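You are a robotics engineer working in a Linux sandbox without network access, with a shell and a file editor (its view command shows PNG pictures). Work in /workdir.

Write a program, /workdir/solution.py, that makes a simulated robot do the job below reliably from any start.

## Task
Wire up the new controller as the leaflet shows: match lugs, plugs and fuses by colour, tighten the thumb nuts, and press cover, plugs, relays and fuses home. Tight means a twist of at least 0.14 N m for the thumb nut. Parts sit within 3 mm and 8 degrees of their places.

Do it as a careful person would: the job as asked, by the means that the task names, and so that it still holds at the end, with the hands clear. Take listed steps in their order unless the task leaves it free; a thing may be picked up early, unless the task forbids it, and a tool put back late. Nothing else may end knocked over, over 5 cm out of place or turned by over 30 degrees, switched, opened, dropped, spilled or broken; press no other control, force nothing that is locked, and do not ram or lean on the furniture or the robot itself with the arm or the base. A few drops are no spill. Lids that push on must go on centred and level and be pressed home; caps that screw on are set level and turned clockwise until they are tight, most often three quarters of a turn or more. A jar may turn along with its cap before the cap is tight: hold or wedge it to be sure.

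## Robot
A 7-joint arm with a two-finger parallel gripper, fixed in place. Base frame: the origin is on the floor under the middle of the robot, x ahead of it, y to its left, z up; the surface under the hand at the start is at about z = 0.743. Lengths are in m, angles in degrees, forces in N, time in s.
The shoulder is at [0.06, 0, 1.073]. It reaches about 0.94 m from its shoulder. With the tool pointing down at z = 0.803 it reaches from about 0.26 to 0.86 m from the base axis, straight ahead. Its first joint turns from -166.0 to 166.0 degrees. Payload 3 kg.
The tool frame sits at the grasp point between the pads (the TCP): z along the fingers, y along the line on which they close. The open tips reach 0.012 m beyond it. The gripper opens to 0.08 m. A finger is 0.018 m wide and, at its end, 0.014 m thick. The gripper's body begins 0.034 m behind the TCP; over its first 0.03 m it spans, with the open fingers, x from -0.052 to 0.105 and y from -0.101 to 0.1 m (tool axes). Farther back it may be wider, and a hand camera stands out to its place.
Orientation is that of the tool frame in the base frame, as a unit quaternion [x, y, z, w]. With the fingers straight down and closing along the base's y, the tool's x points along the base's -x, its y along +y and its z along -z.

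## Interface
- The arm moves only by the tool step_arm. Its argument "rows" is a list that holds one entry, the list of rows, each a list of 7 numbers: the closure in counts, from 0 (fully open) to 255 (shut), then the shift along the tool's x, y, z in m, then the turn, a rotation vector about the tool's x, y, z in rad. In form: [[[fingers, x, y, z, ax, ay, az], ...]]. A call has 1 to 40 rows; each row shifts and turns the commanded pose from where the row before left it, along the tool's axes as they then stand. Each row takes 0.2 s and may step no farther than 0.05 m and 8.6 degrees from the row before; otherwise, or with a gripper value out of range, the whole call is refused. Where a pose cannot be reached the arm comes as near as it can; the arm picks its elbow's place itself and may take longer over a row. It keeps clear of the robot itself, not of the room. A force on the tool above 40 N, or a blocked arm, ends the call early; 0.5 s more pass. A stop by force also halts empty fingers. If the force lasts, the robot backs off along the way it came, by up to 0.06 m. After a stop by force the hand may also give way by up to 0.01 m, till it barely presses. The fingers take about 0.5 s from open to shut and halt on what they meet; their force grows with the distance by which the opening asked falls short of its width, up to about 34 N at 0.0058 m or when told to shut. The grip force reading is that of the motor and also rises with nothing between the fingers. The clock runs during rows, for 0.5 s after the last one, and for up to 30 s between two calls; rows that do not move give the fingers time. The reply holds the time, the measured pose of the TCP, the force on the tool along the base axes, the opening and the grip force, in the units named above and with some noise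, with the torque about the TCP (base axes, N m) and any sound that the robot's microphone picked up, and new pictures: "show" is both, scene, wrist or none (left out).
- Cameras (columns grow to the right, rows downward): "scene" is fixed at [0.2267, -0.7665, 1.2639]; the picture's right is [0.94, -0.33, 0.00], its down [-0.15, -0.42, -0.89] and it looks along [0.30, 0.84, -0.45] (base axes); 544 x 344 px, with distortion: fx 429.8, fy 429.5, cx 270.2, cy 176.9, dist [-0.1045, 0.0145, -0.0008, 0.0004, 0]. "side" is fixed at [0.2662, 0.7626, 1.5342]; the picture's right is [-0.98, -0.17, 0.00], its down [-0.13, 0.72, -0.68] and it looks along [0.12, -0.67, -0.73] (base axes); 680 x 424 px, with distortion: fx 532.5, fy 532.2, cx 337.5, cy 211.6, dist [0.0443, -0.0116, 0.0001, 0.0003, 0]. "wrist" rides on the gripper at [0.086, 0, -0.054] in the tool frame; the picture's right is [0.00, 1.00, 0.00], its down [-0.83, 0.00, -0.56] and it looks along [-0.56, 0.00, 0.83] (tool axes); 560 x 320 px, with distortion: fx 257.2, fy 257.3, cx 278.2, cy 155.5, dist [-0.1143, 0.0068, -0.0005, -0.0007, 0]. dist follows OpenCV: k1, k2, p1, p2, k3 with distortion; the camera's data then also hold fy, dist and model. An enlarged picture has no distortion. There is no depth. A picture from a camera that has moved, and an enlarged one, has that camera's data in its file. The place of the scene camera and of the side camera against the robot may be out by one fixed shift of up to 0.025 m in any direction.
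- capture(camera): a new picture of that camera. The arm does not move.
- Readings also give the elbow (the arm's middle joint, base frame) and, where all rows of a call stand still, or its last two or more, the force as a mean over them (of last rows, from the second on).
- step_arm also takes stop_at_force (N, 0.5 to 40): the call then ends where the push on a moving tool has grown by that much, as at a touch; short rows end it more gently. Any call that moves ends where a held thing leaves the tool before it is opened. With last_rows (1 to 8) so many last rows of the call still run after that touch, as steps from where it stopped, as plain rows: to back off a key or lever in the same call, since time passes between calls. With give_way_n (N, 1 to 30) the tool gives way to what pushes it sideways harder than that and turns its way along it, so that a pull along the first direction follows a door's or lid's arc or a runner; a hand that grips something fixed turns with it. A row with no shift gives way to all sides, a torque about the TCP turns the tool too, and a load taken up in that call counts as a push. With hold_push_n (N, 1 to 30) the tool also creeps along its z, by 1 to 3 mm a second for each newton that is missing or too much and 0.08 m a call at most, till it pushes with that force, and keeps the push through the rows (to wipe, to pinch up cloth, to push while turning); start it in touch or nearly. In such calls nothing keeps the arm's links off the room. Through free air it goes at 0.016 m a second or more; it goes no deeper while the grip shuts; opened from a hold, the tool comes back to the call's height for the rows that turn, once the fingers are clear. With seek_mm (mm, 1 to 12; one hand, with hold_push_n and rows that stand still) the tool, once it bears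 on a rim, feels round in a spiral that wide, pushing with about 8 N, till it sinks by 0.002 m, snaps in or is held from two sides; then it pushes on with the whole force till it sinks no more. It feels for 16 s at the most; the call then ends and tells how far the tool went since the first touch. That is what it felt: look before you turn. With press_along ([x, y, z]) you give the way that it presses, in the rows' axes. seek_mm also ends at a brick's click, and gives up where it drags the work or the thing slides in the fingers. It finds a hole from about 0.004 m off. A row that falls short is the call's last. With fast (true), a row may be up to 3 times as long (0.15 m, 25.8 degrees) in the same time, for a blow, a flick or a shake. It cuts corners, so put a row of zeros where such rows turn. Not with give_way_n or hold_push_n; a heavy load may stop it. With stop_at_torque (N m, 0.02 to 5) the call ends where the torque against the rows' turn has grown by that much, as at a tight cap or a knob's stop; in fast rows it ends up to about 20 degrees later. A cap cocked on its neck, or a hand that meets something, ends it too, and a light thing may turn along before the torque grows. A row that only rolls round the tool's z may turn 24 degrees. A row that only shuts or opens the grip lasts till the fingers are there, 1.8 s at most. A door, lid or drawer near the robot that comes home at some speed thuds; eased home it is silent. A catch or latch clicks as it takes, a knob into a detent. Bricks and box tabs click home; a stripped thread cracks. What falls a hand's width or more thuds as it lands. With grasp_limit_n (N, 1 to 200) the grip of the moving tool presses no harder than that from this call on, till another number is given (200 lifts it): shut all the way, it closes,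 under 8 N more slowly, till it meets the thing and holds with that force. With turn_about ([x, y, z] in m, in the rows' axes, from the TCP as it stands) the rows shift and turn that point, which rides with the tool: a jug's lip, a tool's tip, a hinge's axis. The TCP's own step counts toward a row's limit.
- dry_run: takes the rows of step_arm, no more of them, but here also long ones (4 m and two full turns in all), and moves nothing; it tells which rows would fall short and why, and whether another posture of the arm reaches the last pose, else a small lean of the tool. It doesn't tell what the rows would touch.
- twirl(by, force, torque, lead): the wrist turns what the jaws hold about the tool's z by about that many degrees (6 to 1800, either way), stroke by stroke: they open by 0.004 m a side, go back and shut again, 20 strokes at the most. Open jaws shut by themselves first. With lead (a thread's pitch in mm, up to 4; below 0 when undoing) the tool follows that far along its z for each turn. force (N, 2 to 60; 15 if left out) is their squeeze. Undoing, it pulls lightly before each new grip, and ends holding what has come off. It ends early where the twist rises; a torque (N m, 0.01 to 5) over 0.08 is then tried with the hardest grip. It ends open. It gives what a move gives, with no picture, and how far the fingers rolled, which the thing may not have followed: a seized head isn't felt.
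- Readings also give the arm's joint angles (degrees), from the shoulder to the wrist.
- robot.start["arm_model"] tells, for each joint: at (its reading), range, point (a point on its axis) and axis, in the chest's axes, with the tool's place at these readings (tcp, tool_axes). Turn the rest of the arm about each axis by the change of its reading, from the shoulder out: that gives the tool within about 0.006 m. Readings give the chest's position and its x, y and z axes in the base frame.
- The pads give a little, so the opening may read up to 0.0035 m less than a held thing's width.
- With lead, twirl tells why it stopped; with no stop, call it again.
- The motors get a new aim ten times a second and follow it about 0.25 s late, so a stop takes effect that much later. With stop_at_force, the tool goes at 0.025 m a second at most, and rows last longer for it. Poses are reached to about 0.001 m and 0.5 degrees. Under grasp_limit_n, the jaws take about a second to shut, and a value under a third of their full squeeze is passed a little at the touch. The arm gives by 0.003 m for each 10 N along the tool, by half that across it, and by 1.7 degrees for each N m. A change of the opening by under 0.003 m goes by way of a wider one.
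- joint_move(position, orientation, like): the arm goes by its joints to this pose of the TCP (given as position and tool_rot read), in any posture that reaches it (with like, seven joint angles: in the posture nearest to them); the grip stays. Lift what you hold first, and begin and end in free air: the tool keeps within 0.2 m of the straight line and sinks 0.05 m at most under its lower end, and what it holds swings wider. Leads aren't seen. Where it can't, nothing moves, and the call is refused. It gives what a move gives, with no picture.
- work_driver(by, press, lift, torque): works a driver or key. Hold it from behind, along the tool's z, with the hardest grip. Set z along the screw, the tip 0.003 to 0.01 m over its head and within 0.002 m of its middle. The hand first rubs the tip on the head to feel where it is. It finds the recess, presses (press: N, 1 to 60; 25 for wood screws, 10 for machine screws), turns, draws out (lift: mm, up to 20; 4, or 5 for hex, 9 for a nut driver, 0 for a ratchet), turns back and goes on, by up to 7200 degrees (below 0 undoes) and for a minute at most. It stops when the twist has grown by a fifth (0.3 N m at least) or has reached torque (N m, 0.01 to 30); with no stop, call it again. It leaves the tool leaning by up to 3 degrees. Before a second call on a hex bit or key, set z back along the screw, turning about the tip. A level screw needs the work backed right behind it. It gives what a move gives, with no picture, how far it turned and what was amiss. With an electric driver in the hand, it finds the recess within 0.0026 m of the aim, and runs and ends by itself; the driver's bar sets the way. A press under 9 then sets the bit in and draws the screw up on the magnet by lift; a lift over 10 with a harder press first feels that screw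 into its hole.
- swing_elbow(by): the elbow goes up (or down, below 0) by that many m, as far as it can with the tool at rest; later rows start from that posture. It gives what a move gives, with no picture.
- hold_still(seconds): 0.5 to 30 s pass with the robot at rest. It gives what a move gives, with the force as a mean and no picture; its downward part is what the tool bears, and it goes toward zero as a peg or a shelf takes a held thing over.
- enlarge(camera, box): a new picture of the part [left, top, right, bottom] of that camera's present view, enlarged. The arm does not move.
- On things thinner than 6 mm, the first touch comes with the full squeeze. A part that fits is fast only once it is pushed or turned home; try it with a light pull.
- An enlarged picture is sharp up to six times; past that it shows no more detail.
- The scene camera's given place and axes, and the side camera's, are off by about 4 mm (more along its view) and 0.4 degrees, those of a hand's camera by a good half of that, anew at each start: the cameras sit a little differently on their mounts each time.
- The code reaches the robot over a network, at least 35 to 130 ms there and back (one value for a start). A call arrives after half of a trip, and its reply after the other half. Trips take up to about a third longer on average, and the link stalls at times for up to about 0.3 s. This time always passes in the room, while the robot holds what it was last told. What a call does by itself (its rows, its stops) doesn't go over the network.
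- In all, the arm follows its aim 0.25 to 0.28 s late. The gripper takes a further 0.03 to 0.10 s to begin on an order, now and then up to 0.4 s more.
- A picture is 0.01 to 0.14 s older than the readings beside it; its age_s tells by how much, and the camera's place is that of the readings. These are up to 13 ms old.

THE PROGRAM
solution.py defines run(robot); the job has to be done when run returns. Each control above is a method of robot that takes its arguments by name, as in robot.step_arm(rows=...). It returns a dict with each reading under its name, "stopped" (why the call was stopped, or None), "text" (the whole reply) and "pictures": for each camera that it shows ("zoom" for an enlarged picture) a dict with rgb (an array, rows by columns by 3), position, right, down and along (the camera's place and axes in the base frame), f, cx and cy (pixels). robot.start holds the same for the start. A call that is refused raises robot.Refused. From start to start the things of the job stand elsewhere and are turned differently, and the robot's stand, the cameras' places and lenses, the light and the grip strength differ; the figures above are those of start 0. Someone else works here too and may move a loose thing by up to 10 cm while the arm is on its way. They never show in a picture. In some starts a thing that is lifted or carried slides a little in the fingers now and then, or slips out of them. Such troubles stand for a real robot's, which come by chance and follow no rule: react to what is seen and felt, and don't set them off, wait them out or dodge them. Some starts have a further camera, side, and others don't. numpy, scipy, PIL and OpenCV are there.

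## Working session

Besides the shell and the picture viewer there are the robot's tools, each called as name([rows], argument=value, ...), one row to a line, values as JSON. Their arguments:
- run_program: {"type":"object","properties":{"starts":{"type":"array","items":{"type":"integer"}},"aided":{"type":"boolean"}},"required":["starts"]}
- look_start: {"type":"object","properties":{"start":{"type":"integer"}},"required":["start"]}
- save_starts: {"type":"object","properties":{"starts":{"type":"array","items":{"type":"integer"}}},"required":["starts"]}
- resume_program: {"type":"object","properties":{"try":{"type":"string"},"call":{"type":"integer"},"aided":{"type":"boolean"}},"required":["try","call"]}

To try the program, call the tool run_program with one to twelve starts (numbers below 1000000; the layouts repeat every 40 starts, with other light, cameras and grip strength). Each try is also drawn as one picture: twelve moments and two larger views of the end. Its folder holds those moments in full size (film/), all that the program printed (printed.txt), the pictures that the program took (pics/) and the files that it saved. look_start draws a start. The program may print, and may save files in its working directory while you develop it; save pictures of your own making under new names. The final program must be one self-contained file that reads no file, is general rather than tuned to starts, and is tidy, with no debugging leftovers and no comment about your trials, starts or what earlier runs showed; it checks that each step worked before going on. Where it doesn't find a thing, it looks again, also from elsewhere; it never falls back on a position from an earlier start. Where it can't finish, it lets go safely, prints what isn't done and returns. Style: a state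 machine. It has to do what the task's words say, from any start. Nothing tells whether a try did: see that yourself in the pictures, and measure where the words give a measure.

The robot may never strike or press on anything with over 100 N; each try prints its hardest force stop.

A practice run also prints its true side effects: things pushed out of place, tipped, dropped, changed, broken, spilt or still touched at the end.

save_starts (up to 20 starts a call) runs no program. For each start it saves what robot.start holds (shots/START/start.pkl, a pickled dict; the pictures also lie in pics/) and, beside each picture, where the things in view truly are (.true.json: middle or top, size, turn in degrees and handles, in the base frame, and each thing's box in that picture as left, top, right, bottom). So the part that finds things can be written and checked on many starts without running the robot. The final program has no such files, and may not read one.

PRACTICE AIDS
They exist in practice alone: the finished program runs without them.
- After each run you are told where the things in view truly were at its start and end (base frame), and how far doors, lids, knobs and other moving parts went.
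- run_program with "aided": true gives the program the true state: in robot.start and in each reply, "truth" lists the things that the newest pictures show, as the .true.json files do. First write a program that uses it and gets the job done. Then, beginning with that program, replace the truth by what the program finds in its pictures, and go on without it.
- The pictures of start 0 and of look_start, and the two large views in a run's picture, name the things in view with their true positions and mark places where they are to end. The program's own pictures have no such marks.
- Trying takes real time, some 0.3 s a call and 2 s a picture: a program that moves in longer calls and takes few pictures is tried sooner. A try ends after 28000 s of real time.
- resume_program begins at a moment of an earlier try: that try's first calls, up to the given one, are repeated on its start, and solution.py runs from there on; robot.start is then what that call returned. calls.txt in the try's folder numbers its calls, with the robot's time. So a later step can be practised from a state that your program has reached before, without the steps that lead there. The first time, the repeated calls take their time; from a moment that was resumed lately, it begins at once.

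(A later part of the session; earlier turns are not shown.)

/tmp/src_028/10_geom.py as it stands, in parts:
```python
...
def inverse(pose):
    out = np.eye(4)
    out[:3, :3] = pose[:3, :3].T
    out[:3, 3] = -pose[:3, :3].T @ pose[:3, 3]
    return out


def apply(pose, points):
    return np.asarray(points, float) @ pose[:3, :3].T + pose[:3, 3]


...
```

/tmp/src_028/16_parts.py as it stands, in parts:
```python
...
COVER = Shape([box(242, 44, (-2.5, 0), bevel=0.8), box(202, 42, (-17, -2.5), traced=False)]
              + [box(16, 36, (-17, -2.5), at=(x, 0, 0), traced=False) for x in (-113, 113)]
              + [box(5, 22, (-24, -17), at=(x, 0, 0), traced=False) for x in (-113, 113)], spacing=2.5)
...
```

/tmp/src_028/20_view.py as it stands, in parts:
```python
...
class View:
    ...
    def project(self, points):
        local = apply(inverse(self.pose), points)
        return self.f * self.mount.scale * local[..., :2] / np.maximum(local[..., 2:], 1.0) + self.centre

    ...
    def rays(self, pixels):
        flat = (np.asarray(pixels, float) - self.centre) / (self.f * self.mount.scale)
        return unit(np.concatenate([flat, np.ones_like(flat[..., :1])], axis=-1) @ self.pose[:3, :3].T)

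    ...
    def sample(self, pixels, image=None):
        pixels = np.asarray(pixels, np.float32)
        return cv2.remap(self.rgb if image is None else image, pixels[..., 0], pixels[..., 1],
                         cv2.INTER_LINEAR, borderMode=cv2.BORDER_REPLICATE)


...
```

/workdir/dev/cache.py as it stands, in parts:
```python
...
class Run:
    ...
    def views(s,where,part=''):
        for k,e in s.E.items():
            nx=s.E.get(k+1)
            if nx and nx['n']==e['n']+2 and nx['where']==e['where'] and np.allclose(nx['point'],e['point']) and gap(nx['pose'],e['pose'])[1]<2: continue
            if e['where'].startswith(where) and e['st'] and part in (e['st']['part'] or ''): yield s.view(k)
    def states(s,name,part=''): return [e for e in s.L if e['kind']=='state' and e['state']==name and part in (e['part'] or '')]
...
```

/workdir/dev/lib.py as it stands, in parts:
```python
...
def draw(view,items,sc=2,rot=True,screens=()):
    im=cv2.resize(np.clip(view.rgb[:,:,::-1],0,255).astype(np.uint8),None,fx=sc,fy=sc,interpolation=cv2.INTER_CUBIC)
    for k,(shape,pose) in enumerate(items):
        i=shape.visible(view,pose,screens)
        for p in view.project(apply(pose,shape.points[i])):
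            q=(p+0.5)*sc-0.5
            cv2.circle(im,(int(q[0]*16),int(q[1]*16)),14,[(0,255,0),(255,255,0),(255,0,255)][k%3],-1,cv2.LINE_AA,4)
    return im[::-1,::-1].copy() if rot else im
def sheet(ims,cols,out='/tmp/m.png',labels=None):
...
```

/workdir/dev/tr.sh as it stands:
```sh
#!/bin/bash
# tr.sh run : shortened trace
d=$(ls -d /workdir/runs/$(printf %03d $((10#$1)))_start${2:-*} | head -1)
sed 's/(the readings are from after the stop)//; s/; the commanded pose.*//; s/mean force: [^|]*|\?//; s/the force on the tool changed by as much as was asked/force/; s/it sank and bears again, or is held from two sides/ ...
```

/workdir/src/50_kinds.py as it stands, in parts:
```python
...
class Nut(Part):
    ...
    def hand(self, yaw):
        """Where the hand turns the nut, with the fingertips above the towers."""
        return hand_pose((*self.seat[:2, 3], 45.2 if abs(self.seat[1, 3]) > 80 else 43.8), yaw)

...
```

View /tmp/m.png

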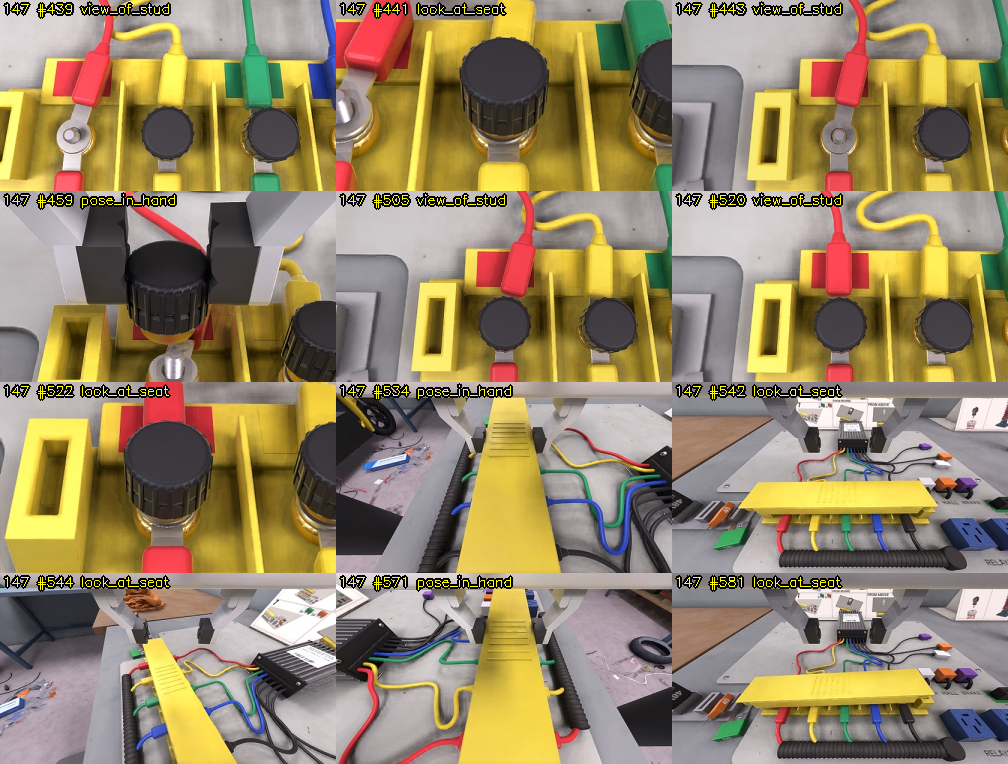

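```bash
cd /workdir/dev && for s in 133 134 135 140 141 143 144 145 146 147 148 151; do ./tr.sh 28 $s | awk '/^== pick_up cover/{p=1} /^== (check|recover) cover/{if(p)exit} p' | grep -E "fit fitted|fit pose_in|press<" | awk -v s=$s 'NR==1||/pose_in|press/{print s,substr($0,1,135)}'; done; python - <<'EOF'
from cache import *
ims=[]
for s,n in ((147,534),(133,552),(140,608)):
    R=Run(28,s); v=[v for v in R.views('pose_in_hand','cover')][0]; st=v.e['st']
    new=next(e['held'] for e in R.L if e['kind']=='state' and e['n']>=v.e['n'])
    ims.append(draw(v,[(COVER,v.hand@st['held']),(COVER,v.hand@new)],2)[:, 330:790])
sheet(ims,3)
EOF
```

```text
133  fit fitted q0.88 at[-0.5 0.2 65.4] moved[-0.2 0.1 -1.2 0.1 0.6 0.2]
133  fit pose_in_hand q1.00 at[-0.6 -8.1 65.1] x[0. 1. -0.01] z[0.02 0.01 1. ]
133  #555 t1043 press<seek p[1.7 9.4 52.8] y90 l1 d[0. 0. 0.] F[-0.5 0.9 7.2] w43.4/28 went: [0.0004, 0.0024, -0.0001]
133  #558 t1063 press<seek p[1.8 9.6 52.6] y90 l1 d[0. 0. 0.] F[-1.6 1.4 7.2] w43.4/28 went: [-0.0011, 0.002, -0.0002]
134  fit fitted q0.97 at[-1.5 0.1 65.2] moved[0.1 -0.1 -0.2 0.1 -0.2 -0.4]
134  fit pose_in_hand q0.98 at[-1.5 0.3 65.2] x[0.01 1. -0. ] z[-0. 0. 1.]
134  #576 t1027 press<seek p[-0.1 26.2 47. ] y90 l0 d[0. 0. 0.] F[-0.7 -0.3 5.1] w43.6/31 went: [0.0002, 0.0002, -0.0007] | heard: snap | s
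135  fit fitted q0.95 at[0.4 1.8 64.2] moved[0.1 0.7 -0. -0. -0.3 0.1]
135  fit pose_in_hand q0.95 at[0.4 2.4 64.1] x[0. 1. 0.] z[-0. -0. 1.]
135  #551 t1027 press<seek p[0.2 -0.4 45.8] y90 l0 d[0. 0. 0.] F[-1.4 -0.2 4.9] w43.3/36 went: [-0.0002, 0.0002, -0.0006] | heard: snap | s
140  fit fitted q0.93 at[-2. -0.3 65.9] moved[0.1 -0.6 -0.5 -0.4 -0.5 0.1]
140  fit pose_in_hand q0.94 at[-1.9 -2.1 65.9] x[0. 1. -0.01] z[-0. 0.01 1. ]
140  #605 t1074 press<seek p[-0. -0.3 47.4] y90 l0 d[0. 0. 0.] F[-1.7 0.1 6. ] w43.8/24 went: [-0.0004, -0.0002, -0.0007] | stop 8: sank
140  #611 t1082 press<seek p[-0.4 -0.1 46.5] y90 l0 d[0. 0. 0.] F[-1. -0.1 6.3] w43.8/23 went: [-0.0006, 0.0, -0.0012] | stop 8: sank
141  fit fitted q0.99 at[-0.9 1. 66.7] moved[0.1 1.1 -0. -0.8 -0.1 -0.2]
141  fit pose_in_hand q0.99 at[-0.8 1.6 66.7] x[0.01 1. -0.01] z[0. 0.01 1. ]
141  #580 t1036 press<seek p[0. -4.1 46.1] y90 l1 d[0. 0. 0.] F[-1.4 -0.6 7.9] w43.5/30 went: [0.0019, -0.0022, -0.0078] | heard: snap | st
143  fit fitted q0.78 at[0.5 0.2 64.7] moved[0.2 -0. -1. 0.1 -0.2 0.2]
143  fit pose_in_hand q0.82 at[0.6 -6.1 64.6] x[-0.01 1. -0. ] z[-0. 0. 1.]
143  #609 t1088 press<seek p[-0.1 1.4 45.9] y90 l0 d[0. 0. 0.] F[-1.3 0.3 5. ] w43.6/39 went: [-0.0003, 0.0001, -0.0007] | heard: snap | st
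144  fit fitted q1.00 at[-0.2 -2.6 65.7] moved[0.3 -0.9 -0.3 -0.3 -0.1 -0.2]
144  fit pose_in_hand q0.99 at[-0.1 -2.9 65.7] x[0. 1. -0.01] z[-0. 0.01 1. ]
144  #543 t1024 press<seek p[-0.4 0.2 45.7] y90 l1 d[0. 0. 0.] F[-1.6 -2.8 7.5] w43.4/31 went: [0.0, -0.0013, -0.007] | stop 8: sank
145  fit fitted q0.92 at[0.2 2.1 64.6] moved[0.1 1. -0.7 0.2 -1. 0. ]
145  fit pose_in_hand q0.98 at[0.3 4.7 64.5] x[0. 1. 0.] z[-0.01 -0. 1. ]
145  #810 t1521 press<seek p[-0.2 -5.2 56. ] y90 l0 d[0. 0. 0.] F[-0.9 -0.3 7.7] w42.9/23 went: [0.0032, -0.0034, -0.0083] | heard: snap | 
146  fit fitted q0.95 at[-1.2 0.2 66.5] moved[0.2 0. 0.8 -0.1 -0.4 0.1]
146  fit pose_in_hand q0.85 at[-1.4 1.2 67.1] x[0.01 1. -0.02] z[-0.01 0.02 1. ]
146  #513 t940 press<seek p[0.1 -1. 44.4] y90 l0 d[0. 0. 0.] F[-1.8 -0.7 6.8] w43.6/25 went: [0.0002, -0.0005, -0.0059] | stop 8: sank
146  #519 t949 press<seek p[0.3 -0.7 44.4] y90 l0 d[0. 0. 0.] F[-1.1 -0.3 6.7] w43.6/25 went: [-0.0001, -0.0001, -0.0008] | stop 8: sank
147  fit fitted q0.80 at[-0.6 2.7 63.7] moved[-0. 0. -0.1 -0.2 0. 0. ]
147  fit pose_in_hand q0.94 at[-0.7 -4.1 63.6] x[0.01 1. -0. ] z[-0. 0. 1.]
147  #537 t947 press<seek p[0. 10.7 47.4] y90 l2 d[0. 0. 0.] F[-0.4 0.4 9.3] w43.7/41 went: [-0.0004, 0.0051, -0.0056] | stop 8: sank
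148  fit fitted q0.97 at[0.4 0.9 65.1] moved[0.3 0.6 0.1 0.1 -0.6 -0. ]
148  fit pose_in_hand q0.98 at[0.4 1.9 65.1] x[-0. 1. 0.] z[-0.02 -0. 1. ]
148  #518 t922 press<seek p[0.3 25.8 45.1] y90 l0 d[0. 0. 0.] F[-1. 1.2 5.2] w43.6/33 went: [-0.0003, 0.0001, -0.0007] | heard: snap | stop
151  fit fitted q0.98 at[0.2 -1.1 65.8] moved[0.2 0.1 0.2 0.3 0.1 1.2]
151  fit pose_in_hand q0.78 at[-0.7 5.5 67.9] x[-0. 1. -0.02] z[0. 0.02 1. ]
151  #510 t926 press<seek p[0.2 -0.4 46.1] y89 l1 d[0. 0. 0.] F[-2. -0.2 6.1] w43.2/38 went: [-0.0003, -0.0002, -0.0052] | stop 8: sank
```

View /tmp/m.png

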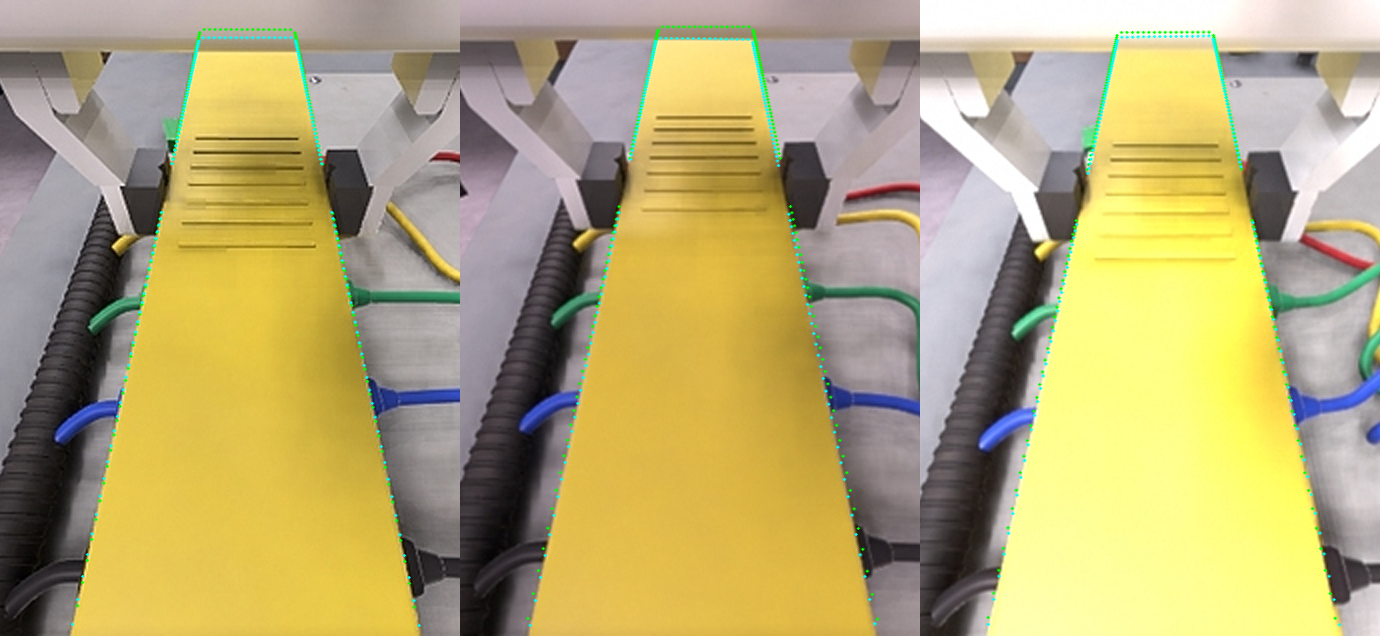

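```bash
cd /workdir/dev && python - <<'EOF'
from cache import *
ims=[]
xs=np.arange(-40,40,0.1); ys=np.arange(-25,25,0.25)
for s in (134,135,141,144,146,148):
    R=Run(28,s); v=[v for v in R.views('approach','cover')][-1]; p=R.states('pick_up','cover')[-1]['partpose']
    gx,gy=np.meshgrid(xs,ys); im=v.sample(v.project(apply(p,np.dstack([gx,gy,0*gx]))))
    prof=im[60:140,:,1].mean(0); prof=prof-cv2.GaussianBlur(prof[None],(0,0),20)[0]
    from scipy.signal import find_peaks
    k=find_peaks(-prof,distance=30)[0]; k=np.sort(k[np.argsort(prof[k])[:7]]); print(s,np.round(apply(inverse(p),v.eye)),xs[k].round(1),prof[k].round())
    ims.append(np.clip((im-cv2.GaussianBlur(im,(0,0),15))*4+128,0,255).astype(np.uint8))
sheet(ims[:4],2)
R=Run(28,147); v=[v for v in R.views('pose_in_hand','cover')][0]
for row in (26,18):
    px=np.array([280,v.size[1]-1-row]); r=v.rays(px)@v.hand[:3,:3]; e=apply(inverse(v.hand),v.eye); print(e,r,[e+r*(z-e[2])/r[2] for z in (-34,-35,-37)])
EOF
```

```text
134 [-62.  -1. 106.] [-25.4 -17.   -9.2  -1.   15.1  23.6  36.2] [ -6.  -3. -11.  -8. -11.  -3.  -2.]
135 [-90.  -3. 105.] [-23.2 -17.3  -7.2  -1.2   9.2  14.7  22.9] [ -7. -12.  -5. -17.  -4. -10. -26.]
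141 [-83.  -3. 101.] [-20.2 -12.   -4.1   3.4  11.4  19.9  27.9] [-11. -19.  -6. -10. -10. -14. -13.]
144 [-82.  -3. 102.] [-24.1 -16.2  -7.8  -0.4   7.4  15.7  23.5] [-31. -34. -21. -29. -46. -38. -30.]
146 [ 87.   4. 106.] [-27.5 -23.9 -16.9  -8.2   7.6  16.5  24. ] [ -3.  -3. -18.  -7. -20.  -3. -10.]
148 [-56.   0. 104.] [-24.8 -16.9  -8.4  -0.5   7.3  15.6  23.6] [-11. -23. -10. -26. -37. -50. -32.]
[ 87.73   0.09 -57.48] [-0.95  0.04  0.3 ] [array([ 12.59,   3.26, -34.  ]), array([ 15.79,   3.12, -35.  ]), array([ 22.19,   2.85, -37.  ])]
[ 87.73   0.09 -57.48] [-0.96  0.04  0.27] [array([  4.72,   3.5 , -34.  ]), array([  8.25,   3.35, -35.  ]), array([ 15.33,   3.06, -37.  ])]
```

View /tmp/m.png

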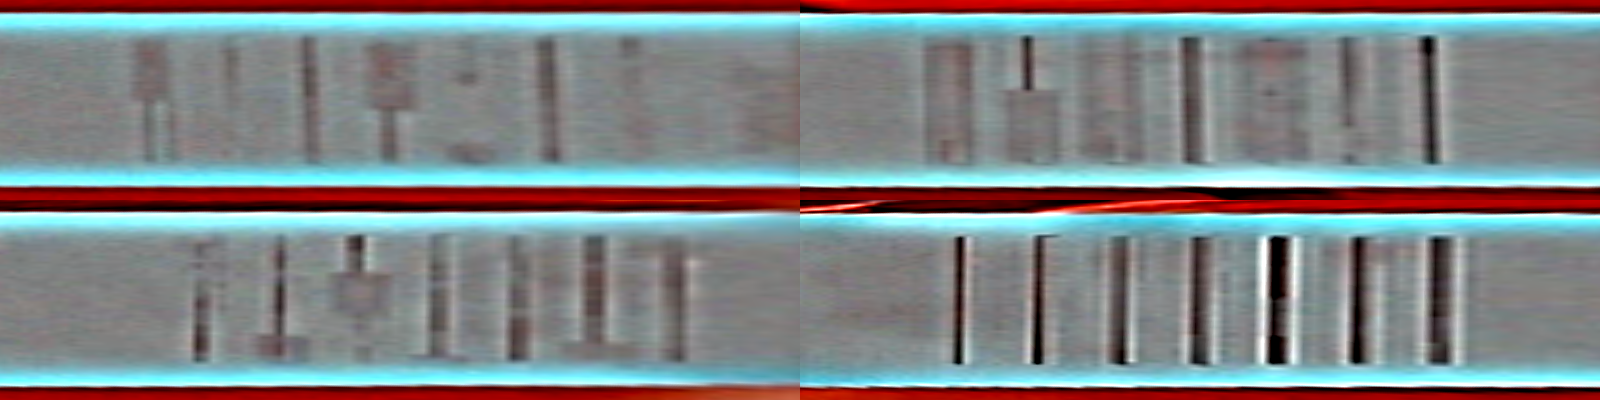

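```bash
cd /workdir; wc -l src/*.py; cat src/00_head.py src/10_geom.py src/15_model.py src/16_parts.py src/20_view.py
```

```text
    16 src/00_head.py
   196 src/10_geom.py
    82 src/15_model.py
    35 src/16_parts.py
   174 src/20_view.py
    79 src/25_colour.py
   162 src/27_search.py
   289 src/30_arm.py
    78 src/40_site.py
   123 src/42_terrain.py
   157 src/45_plan.py
   490 src/50_kinds.py
   342 src/60_job.py
  2223 total
"""Wires up the controller: lugs, thumb nuts, cover, plugs, relays and fuses.

Lengths are in millimetres and angles in degrees; metres appear only where the
robot is called. Poses are 4 x 4 matrices. The board frame has its origin on the
board under the middle stud, x towards the controller and y towards the red stud.
"""
import collections
import contextlib
import itertools
import re

import cv2
import numpy as np
from scipy.ndimage import percentile_filter
from scipy.spatial import ConvexHull
from scipy.spatial.transform import Rotation
# --------------------------------------------------------------------------- poses

X, Y, Z = np.eye(3)


def unit(v):
    v = np.asarray(v, float)
    return v / (np.linalg.norm(v, axis=-1, keepdims=True) + 1e-12)


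def norm(v):
    return float(np.linalg.norm(v))


def shift(*offset):
    pose = np.eye(4)
    pose[:3, 3] = np.ravel(offset)
    return pose


def turn(axis, degrees):
    pose = np.eye(4)
    pose[:3, :3] = Rotation.from_rotvec(np.radians(degrees) * np.asarray(axis, float)).as_matrix()
    return pose


def twist(v):
    """The pose for a shift v[:3] and a rotation vector v[3:]."""
    return shift(v[:3]) @ turn(v[3:], 1.0)


def untwist(pose):
    return np.r_[pose[:3, 3], Rotation.from_matrix(pose[:3, :3]).as_rotvec(degrees=True)]


def inverse(pose):
    out = np.eye(4)
    out[:3, :3] = pose[:3, :3].T
    out[:3, 3] = -pose[:3, :3].T @ pose[:3, 3]
    return out


def apply(pose, points):
    return np.asarray(points, float) @ pose[:3, :3].T + pose[:3, 3]


def placed(pose, position):
    out = pose.copy()
    out[:3, 3] = position
    return out


def frame(position, x_axis, z_axis):
    z_axis = unit(z_axis)
    y_axis = unit(np.cross(z_axis, x_axis))
    pose = shift(position)
    pose[:3, :3] = np.column_stack([np.cross(y_axis, z_axis), y_axis, z_axis])
    return pose


def blend(a, b, share):
    rotation = untwist(inverse(a) @ b)[3:]
    return placed(a @ turn(rotation, share), a[:3, 3] + share * (b[:3, 3] - a[:3, 3]))


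def gap(a, b):
    """Distance and angle between two poses."""
    v = untwist(inverse(a) @ b)
    return norm(v[:3]), norm(v[3:])


def heading(v):
    return float(np.degrees(np.arctan2(v[1], v[0])))


def wrap(degrees):
    return (degrees + 180.0) % 360.0 - 180.0


def angle_between(a, b):
    return float(np.degrees(np.arccos(np.clip(unit(a) @ unit(b), -1, 1))))


# --------------------------------------------------------------------------- shapes

class Solid:
    """A convex body. Its edges count in a picture where they are sharp or form its outline."""

    def __init__(self, corners, traced=True):
        hull = ConvexHull(np.asarray(corners, float))
        self.corners = hull.points[hull.vertices]
        self.planes = np.unique(np.round(hull.equations, 5), axis=0)
        self.edges = []
        for face, others in enumerate(hull.neighbors if traced else []):
            for k, other in enumerate(others):
                n1, n2 = hull.equations[face, :3], hull.equations[other, :3]
                if other > face and n1 @ n2 < 0.9999:
                    self.edges.append((*hull.points[np.delete(hull.simplices[face], k)], n1, n2))

    def depth(self, points):
        """About how far outside the points lie; below zero they are inside."""
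        return (points @ self.planes[:, :3].T + self.planes[:, 3]).max(axis=1)

    def hides(self, points, eye, grow=-0.05):
        near = points @ self.planes[:, :3].T + self.planes[:, 3] - grow
        rate = (eye - points) @ self.planes[:, :3].T
        cross = -near / np.where(np.abs(rate) < 1e-9, 1e-9, rate)
        enter = np.where(rate < -1e-9, cross, 0.0).max(axis=1)
        leave = np.where(rate < -1e-9, 1.0, cross).min(axis=1)
        return np.maximum(enter, 0.0) < np.minimum(leave, 1.0)


def span(extent):
    return (-extent / 2, extent / 2) if np.isscalar(extent) else extent


def box(x, y, z, bevel=0.0, at=(0, 0, 0), traced=True):
    """A box from three extents, each a centred length or a pair of limits."""
    limits = np.array([span(x), span(y), span(z)], float) + [bevel, -bevel]
    signs = np.array(list(itertools.product((-1, 1), repeat=3)))
    corners = np.array(list(itertools.product(*limits)))
    if bevel:
        fan = unit([v for v in itertools.product((0, 1), repeat=3) if any(v)])
        corners = (corners[:, None] + bevel * signs[:, None] * fan).reshape(-1, 3)
    return Solid(corners + at, traced)


def circle(radius, z, count=24):
    angles = np.arange(count) * 2 * np.pi / count
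    return np.column_stack([radius * np.cos(angles), radius * np.sin(angles), np.full(count, float(z))])


def rectangle(x, y, z):
    (x0, x1), (y0, y1) = span(x), span(y)
    return np.array([(x0, y0, z), (x1, y0, z), (x1, y1, z), (x0, y1, z)], float)


def cylinder(radius, z, at=(0, 0, 0), traced=True):
    return Solid(np.vstack([circle(radius, h, 24 if traced else 10) for h in z]) + at, traced)


class Shape:
    """Solids, with outlines drawn on their upper faces, as points along all their edges."""

    def __init__(self, solids, outlines=(), spacing=1.2):
        self.solids = list(solids)
        self.corners = np.vstack([s.corners for s in self.solids])
        edges = [(*e, e[2] @ e[3] < 0.5, k) for k, s in enumerate(self.solids) for e in s.edges]
        for loop in outlines:
            edges += [(a, b, Z, Z, True, -1) for a, b in zip(loop, np.roll(loop, 1, axis=0))]
        rows = []
        for a, b, n1, n2, sharp, owner in edges:
            count = int(norm(b - a) / spacing + 0.4)
            rows += [np.r_[a + (b - a) * (i + 0.5) / count, unit(b - a), n1, n2, sharp, owner]
                     for i in range(count)]
        table = np.array(rows).reshape(-1, 14)
        self.points, self.tangents, self.n1, self.n2 = (table[:, i:i + 3] for i in (0, 3, 6, 9))
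        self.sharp, self.owner = table[:, 12] > 0, table[:, 13].astype(int)

    def hides(self, points, eye, grow=-0.05):
        hidden = np.zeros(len(points), bool)
        for solid in self.solids:
            hidden |= solid.hides(points, eye, grow)
        return hidden

    def depth(self, points):
        return np.min([s.depth(points) for s in self.solids], axis=0)

    def resting(self, attitude):
        """The pose with the same attitude in which the shape stands on the origin."""
        pose = placed(attitude, 0 * Z)
        return shift(0, 0, -apply(pose, self.corners)[:, 2].min()) @ pose

    def facing(self, view, pose):
        """Indices of the edge points that the view would show if nothing stood in front of the shape."""
        eye = apply(inverse(pose), view.eye)
        sight = unit(eye - self.points)
        f1, f2 = (sight * self.n1).sum(axis=1), (sight * self.n2).sum(axis=1)
        shown = ((f1 > 0) != (f2 > 0)) | (self.sharp & (np.minimum(f1, f2) > 0.08))
        index = np.flatnonzero(shown & view.shows(apply(pose, self.points), 3))
        return index[~self.hides(self.points[index], eye)]

    def visible(self, view, pose, screens=(), facing=None):
        """Indices of the edge points that the view shows."""
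        index = self.facing(view, pose) if facing is None else facing
        return index[view.sees(apply(pose, self.points[index]), screens)]


class Face:
    """A flat face, with lines of white lettering given as (from, to, half the length, share of white)."""

    def __init__(self, middle, up, size, lines=()):
        self.place = frame(middle, np.cross(up, middle), middle)
        u, v = np.meshgrid(*[np.arange(1.0 - extent / 2, extent / 2 - 0.75, 0.5) for extent in size])
        self.points = apply(self.place, np.dstack([u, v, 0 * u]))
        self.white = sum((share * ((v > low) & (v < high) & (np.abs(u) < half)) for low, high, half, share in lines), 0 * u)
# --------------------------------------------------------------------------- the board and the hand

SURFACE_HEIGHT = 743.0
TABLE = -3.0
BENCH_FRONT = -125.0
BENCH_BACK = 349.0
BENCH_SEAM = 370.0
STUDS = {"black": -84.0, "blue": -42.0, "green": 0.0, "yellow": 42.0, "red": 84.0}
PLUG_SOCKETS = {"white": -148.0, "orange": -186.0, "purple": -224.0}
RELAY_SOCKETS = [(-40.0, -158.0, 22.0), (-40.0, -215.0, 22.0)]
FUSE_HOLDERS = {"green": (10.0, -270.0, 18.0), "orange": (-40.0, -270.0, 18.0)}
RELAY_NESTS = [(-5.0, 263.0, 13.0), (-5.0, 320.0, 13.0)]
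FUSE_NESTS = [(-5.0, 170.0, 13.0), (-5.0, 212.0, 13.0)]
OUTLET = np.array([178.0, -20.0, 3.0])
STUD_TOP = 27.0
RING_SEAT = 17.3

BOARD = Shape(
    [box(35.8, 15.9, (8, 30), at=(0, y, 0)) for y in (-113, 113)]
    + [box((39.1, 57), 22.9, (6.7, 24), at=(0, y, 0)) for y in PLUG_SOCKETS.values()]
    + [box(34, 32, (-22, 0), at=p) for p in RELAY_SOCKETS]
    + [box(13.7, 31.7, (-18, 0), at=p) for p in FUSE_HOLDERS.values()]
    + [box(50, 244, (0, 8), traced=False), box((16, 40), 208, (0, 12.5), traced=False),
       box((-74, -56), (-131, 82), (0, 19), traced=False),
       box((178, 350), (-63, 23), (0, 40), traced=False)]
    + [box(50, 2.2, (8, 24), at=(0, y, 0), traced=False) for y in (-63, -21, 21, 63)]
    + [box((-58, -14), 12, (10, 22), at=(0, y, 0), traced=False) for y in STUDS.values()]
    + [cylinder(8, (8, RING_SEAT), at=(0, y, 0), traced=False) for y in STUDS.values()]
    + [cylinder(2.5, (8, STUD_TOP), at=(0, y, 0), traced=False) for y in STUDS.values()]
    + [box((24, 39), 8, (0, 19), at=(0, y, 0), traced=False) for y in PLUG_SOCKETS.values()]
    + [box((39, 56), 22, (0, 6.7), at=(0, y, 0), traced=False) for y in PLUG_SOCKETS.values()],
    [rectangle(18, 27.9, 12.65) + (29, y, 0) for c, y in STUDS.items() if c != "yellow"]
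    + [rectangle(24, 40, 0.1) + (x, y, 0) for x, y, _ in FUSE_HOLDERS.values()],
    spacing=2.0)

PLATE = Shape([box((-80, 355), (-300, 135), (TABLE, 0), traced=False), box((40, 355), (135, 250), (TABLE, 0), traced=False)])
LEAFLET = Shape([box((362 + 0.6 * z, 520), 450, (0, z), traced=False) for z in range(12, 260, 12)])
TRAY = Shape([box((-30, 20), (150, 344), (TABLE, -1), traced=False)]
             + [box(32, 14, (-14, 0), at=p, traced=False) for p in FUSE_NESTS]
             + [box(32, 30, (-14, 0), at=p, traced=False) for p in RELAY_NESTS])

# Coloured spots by which the board is first made out: colour, x, y, weight.
LANDMARKS = (
    [("blue", x + dx, y + dy, 1) for x, y, _ in RELAY_SOCKETS for dx in (-8, 8) for dy in (-8, 8)]
    + [("yellow", x, y, 1) for x in (-15, 15) for y in (-113, -63, -21, 21, 63, 113)]
    + [(c, x, y, 1) for c, y in STUDS.items() if c != "black" for x in (-28, 29)]
    + [(c, x, y, 1) for c, y in PLUG_SOCKETS.items() if c != "white" for x in (44, 52)]
    + [("grey", x, y, 1) for x in (-105, 85) for y in (-240, -160, -80, 0)])

DOWN = turn(Y, 180)
CAMERA = shift(85.55, 0, -54.1) @ turn(Y, -34.23) @ turn(Z, 90)


def finger_shape(side):
    def section(z, half_width, inner, outer):
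        return [(x, side * y, z) for x in (-half_width, half_width) for y in (inner, outer)]

    return Shape([Solid(section(12.2, 8.8, 0, 13.5) + section(-6.3, 8.8, 0, 14.5)),
                  Solid(section(-6.3, 8.8, 7, 14.5) + section(-36, 10.5, 12, 26.5), traced=False)])


FINGERS = {side: finger_shape(side) for side in (-1, 1)}


def fingers_at(pose, opening):
    return [(shape, pose @ shift(0, side * opening / 2, 0)) for side, shape in FINGERS.items()]


def grid(xs, ys, zs):
    return np.array(list(itertools.product(xs, ys, zs)), float)


# Points on the underside of the hand, and for each the finger (-1, 1) or the body (0) that it belongs to.
FINGER_POINTS = np.vstack([grid(np.linspace(-8.8, 8.8, 5), np.linspace(0, 13.5, 4), [12.2])] + [
    grid((-half, 0, half), (inner, (inner + outer) / 2, outer), [z])
    for z, half, inner, outer in ((3, 8.8, 0, 14), (-6, 8.8, 0, 14.5), (-16, 9.4, 9, 18.5), (-26, 10, 10, 22.5))])
BODY_POINTS = np.vstack(
    [grid(xs, np.linspace(-101, 101, 23), [z]) for xs, z in (((-18, 0, 18), -35), ((-25, 25), -68), ((-32, 32), -100))]
    + [grid([x], np.linspace(-24, 24, 5), [z]) for x, z in ((-35, -34), (-52.5, -45.6), (-48, -75))]
    + [grid([x], (-14, 0, 14), [z]) for x, z in ((105, -60), (94, -46), (78, -48), (60, -72))])
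HAND_POINTS = np.vstack([FINGER_POINTS, FINGER_POINTS * (1, -1, 1), BODY_POINTS])
HAND_SIDES = np.repeat([1, -1, 0], [len(FINGER_POINTS), len(FINGER_POINTS), len(BODY_POINTS)])
# --------------------------------------------------------------------------- the shapes of the loose parts

def strain_relief(x):
    return Solid(apply(shift(x, 0, 0) @ turn(Y, -90), np.vstack([circle(3.6, 0, 8), circle(2.5, 6, 8)])), traced=False)


# Lug: origin in the middle of the sleeve, x towards the ring.
RING = np.array([27.0, 0.0, 0.0])
SHANK = Shape([box(25.8, 11.3, 10.8, bevel=1.9), box((13, 21), 7.8, 2), strain_relief(-13)], spacing=0.9)
LUG = Shape([*SHANK.solids, cylinder(7.6, (-0.3, 1.0), at=RING)], [circle(3.45, 1.0) + RING], spacing=0.9)

# Plug: origin in the middle of the body, x towards the nose.
PLUG = Shape([box(22, 20, 12.6, bevel=1.0), box((9, 21), 15.3, 8.3, bevel=1.0), strain_relief(-11)], spacing=0.9)

# Thumb nut: origin in the middle of its foot.
NUT = Shape([Solid(np.vstack([circle(9.4, 6.2), circle(10.3, 7.1), circle(10.3, 19.1), circle(9.4, 20)])),
             cylinder(7.0, (0, 6.7))], spacing=0.9)

# Cover: origin in the middle of its top, x along it.
COVER = Shape([box(242, 44, (-2.5, 0), bevel=0.8), box(202, 42, (-17, -2.5), traced=False)]
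              + [box(16, 36, (-17, -2.5), at=(x, 0, 0), traced=False) for x in (-113, 113)]
              + [box(5, 22, (-24, -17), at=(x, 0, 0), traced=False) for x in (-113, 113)], spacing=2.5)

# Relay: origin in the middle of the case, pins down, x towards the pin that stands crosswise.
RELAY = Shape([box(30.4, 28.2, (-11.6, 14.6), bevel=0.5), box(30.2, 28.0, (-14.2, -11.6)),
               box(0.8, 6.3, (-24.8, -14), at=(8.6, 0, 0))]
              + [box(6.3, 0.8, (-24.8, -14), at=p) for p in ((-8.6, 0, 0), (0, 8.6, 0), (0, -8.6, 0))])
RELAY_FACES = [Face(14.6 * Z, X, (28, 28), [(7.5, 12.2, 10, 0.5), (1.2, 5, 10, 0.25), (-5.3, -1.2, 9, 0.2), (-12.4, -6.9, 7, 0.55)]),
               Face(-14.2 * Z, X, (28, 28))] + [Face(middle, Z, (28, 28), [(6, 10.2, 9.5, 0.2), (-6.4, 0.9, 8.6, 0.45)])
                                                for middle in (15.2 * X, -15.2 * X, 14.1 * Y, -14.1 * Y)]

# Fuse: origin in the middle of the body, blades down, x along its width.
FUSE = Shape([box(28.8, 7.9, (-11, 9.3), bevel=0.8), box(29.4, 8.7, (9.3, 11), bevel=0.5)]
             + [box(8, 0.8, (-23, -11), at=(x, 0, 0)) for x in (-8, 8)], spacing=0.9)
FUSE_FACES = [Face(11 * Z, Y, (28, 8), [(-3, 3, 4.7, 0.55)]), Face(-11 * Z, Y, (28, 8))]
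# --------------------------------------------------------------------------- pictures

class Mount:
    """How a camera really sits, compared with the place that the robot gives for it."""

    def __init__(self):
        self.error = np.eye(4)
        self.scale = 1.0
        self.to_work = np.eye(4)
        self.cast = np.ones(3, np.float32)


class View:
    """A picture without distortion, with its camera."""

    def __init__(self, picture, mount, screens=()):
        self.f = float(picture["f"])
        self.centre = np.array([picture["cx"], picture["cy"]], float)
        rgb = np.ascontiguousarray(picture["rgb"])
        if picture.get("dist") is not None:
            wanted = np.array([[self.f, 0, self.centre[0]], [0, self.f, self.centre[1]], [0, 0, 1]])
            given = wanted.copy()
            given[1, 1] = picture.get("fy", self.f)
            rgb = cv2.undistort(rgb, given, np.asarray(picture["dist"], float), None, wanted)
        self.rgb = rgb.astype(np.float32)
        self.size = np.array(rgb.shape[1::-1])
        self.given = frame(1000 * np.asarray(picture["position"]), picture["right"], picture["along"])
        self.mount = mount
        self.screens = list(screens)
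        self.hand = None
        self.maps = {}

    @property
    def pose(self):
        return self.mount.to_work @ self.given @ self.mount.error

    @property
    def eye(self):
        return self.pose[:3, 3]

    def project(self, points):
        local = apply(inverse(self.pose), points)
        return self.f * self.mount.scale * local[..., :2] / np.maximum(local[..., 2:], 1.0) + self.centre

    def shows(self, points, margin=0):
        pixels = self.project(points)
        return ((pixels >= margin) & (pixels <= self.size - 1 - margin)).all(axis=-1)

    def sees(self, points, screens=()):
        """Which of the points lie in the picture with nothing known in front of them."""
        seen = self.shows(points, 3)
        for shape, place in [*screens, *self.screens]:
            local = inverse(place)
            seen[seen] = ~shape.hides(apply(local, points[seen]), apply(local, self.eye), 0.3)
        return seen

    def rays(self, pixels):
        flat = (np.asarray(pixels, float) - self.centre) / (self.f * self.mount.scale)
        return unit(np.concatenate([flat, np.ones_like(flat[..., :1])], axis=-1) @ self.pose[:3, :3].T)

    def at_height(self, pixels, z):
        rays = self.rays(pixels)
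        return self.eye + rays * (z - self.eye[2]) / rays[..., 2:]

    def pixels_per_mm(self, point):
        return self.f / norm(self.eye - point)

    def sample(self, pixels, image=None):
        pixels = np.asarray(pixels, np.float32)
        return cv2.remap(self.rgb if image is None else image, pixels[..., 0], pixels[..., 1],
                         cv2.INTER_LINEAR, borderMode=cv2.BORDER_REPLICATE)


class EdgeMatch:
    """The picture's edges that lie nearest to those of a shape, within a reach in pixels."""

    def __init__(self, view, shape, pose, reach, screens=()):
        self.view = view
        facing = shape.facing(view, pose)
        self.index, self.most = shape.visible(view, pose, screens, facing), len(facing)
        self.points = shape.points[self.index]
        pixels = view.project(apply(pose, self.points))
        along = unit(view.project(apply(pose, self.points + 0.1 * shape.tangents[self.index])) - pixels)
        self.normals = along[:, ::-1] * (1, -1)
        self.found, self.weight = pixels, np.zeros(len(pixels))
        if not len(pixels):
            return
        step = max(0.5, reach / 16)
        offsets = np.arange(-reach - 3 * step, reach + 3.5 * step, step)
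        line = pixels[:, None] + offsets[:, None] * self.normals[:, None]
        profile = np.sqrt(np.mean([view.sample(line + s * along[:, None]) for s in (-2, -1, 0, 1, 2)], axis=0) + 8)
        slope = np.linalg.norm(profile[:, 4:] + profile[:, 3:-1] - profile[:, 1:-3] - profile[:, :-4], axis=2)
        offsets = offsets[3:-3]
        left, middle, right = slope[:, :-2], slope[:, 1:-1], slope[:, 2:]
        score = np.sqrt(middle) * (middle >= left) * (middle > right) * np.exp(-0.8 * (offsets / reach) ** 2)
        best = (np.arange(len(pixels)), score.argmax(axis=1))
        bend = np.maximum(2 * middle[best] - left[best] - right[best], 1e-6)
        offset = offsets[best[1]] + step * np.clip(0.5 * (right[best] - left[best]) / bend, -0.5, 0.5)
        self.found = pixels + offset[:, None] * self.normals
        self.weight = np.clip((middle[best] - 0.5) / 2.0, 0, 1) * (score[best] > 0)

    def errors(self, pose):
        return ((self.view.project(apply(pose, self.points)) - self.found) * self.normals).sum(axis=1)


def robust_step(errors, count, weight, spread, prior=None):
    """Least squares with outliers over `count` small changes. prior(change) gives further, plain errors."""
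    def linear(function):
        base = function(np.zeros(count))
        return base, np.column_stack([(function(0.01 * e) - base) / 0.01 for e in np.eye(count)])

    base, slope = linear(errors)
    held, held_slope = linear(prior or (lambda change: 0.01 * change))
    change = np.zeros(count)
    for width in (4, 2.5, 1.5, 1, 1):
        w = weight / (1 + ((base + slope @ change) / (width * spread)) ** 2) ** 2 / (4 * spread ** 2)
        change = -np.linalg.solve((slope.T * w) @ slope + held_slope.T @ held_slope + 1e-6 * np.eye(count),
                                  (slope.T * w) @ base + held_slope.T @ held)
    return change


def agreement(matches, pose, within, least=0.0):
    """The share of the visible edge points at which the pictures have an edge within so many millimetres.

    It is lower if less than the share `least` of the shape is in sight.
    """
    good = [(np.abs(m.errors(pose)) < max(1.0, within * m.view.pixels_per_mm(pose[:3, 3]))) & (m.weight > 0.15)
            for m in matches]
    return sum(g.sum() for g in good) / max(sum(map(len, good)), least * sum(m.most for m in matches), 30)


FAR_REACHES = (3.0, 2.0, 1.4, 0.9, 0.6)
LOOSE_SLACK = (2, 2, 2, 5, 5, 5)


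def fit(shape, guess, views, slack, reaches=(2.0, 1.4, 0.9, 0.6, 0.45), pivot=None, screens=()):
    """Moves the shape from the guess until its edges lie on those of the views. Gives pose and agreement.

    slack: how far the guess may be off, along and about the axes of the pivot, or those of the board.
    """
    pivot = shift(guess[:3, 3]) if pivot is None else pivot
    offset, matches = np.zeros(6), []

    def moved(change):
        return pivot @ twist(offset + change) @ inverse(pivot) @ guess

    for reach in reaches:
        pose = moved(0)
        pixels = [max(2.0, reach * view.pixels_per_mm(pose[:3, 3])) for view in views]
        matches = [EdgeMatch(view, shape, pose, r, screens) for view, r in zip(views, pixels)]
        offset = offset + robust_step(lambda c: np.concatenate([m.errors(moved(c)) for m in matches]), 6,
                                      np.concatenate([m.weight for m in matches]), max(pixels) / 4,
                                      lambda c: (offset + c) / slack)
    return moved(0), agreement(matches, moved(0), 0.25, 0.55)


def likeliest(shape, poses, view, screens=()):
    """Of some poses close to each other, the one in which most of the shape's edges meet an edge of the view."""
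    poses = np.asarray(poses)
    index = shape.visible(view, poses[len(poses) // 2], screens)
    if len(index) < 10:
        return poses[len(poses) // 2]
    pixels, ahead = (view.project(points @ poses[:, :3, :3].transpose(0, 2, 1) + poses[:, None, :3, 3])
                     for points in (shape.points[index], shape.points[index] + 0.1 * shape.tangents[index]))
    normals = unit(ahead - pixels)[..., ::-1] * (1, -1)
    image = np.sqrt(cv2.GaussianBlur(view.rgb, (0, 0), 1.0) + 8)
    inner, outer = (view.sample(pixels + side * normals, image) for side in (-1.5, 1.5))
    return poses[np.minimum(np.linalg.norm(inner - outer, axis=2), 2.0).mean(axis=1).argmax()]


def slides(view, reach):
    """Shifts across the view, by up to `reach` either way."""
    steps = np.linspace(-reach, reach, 31)
    return np.array([shift(view.pose[:3, :3] @ step) for step in grid(steps, steps, [0])])
```

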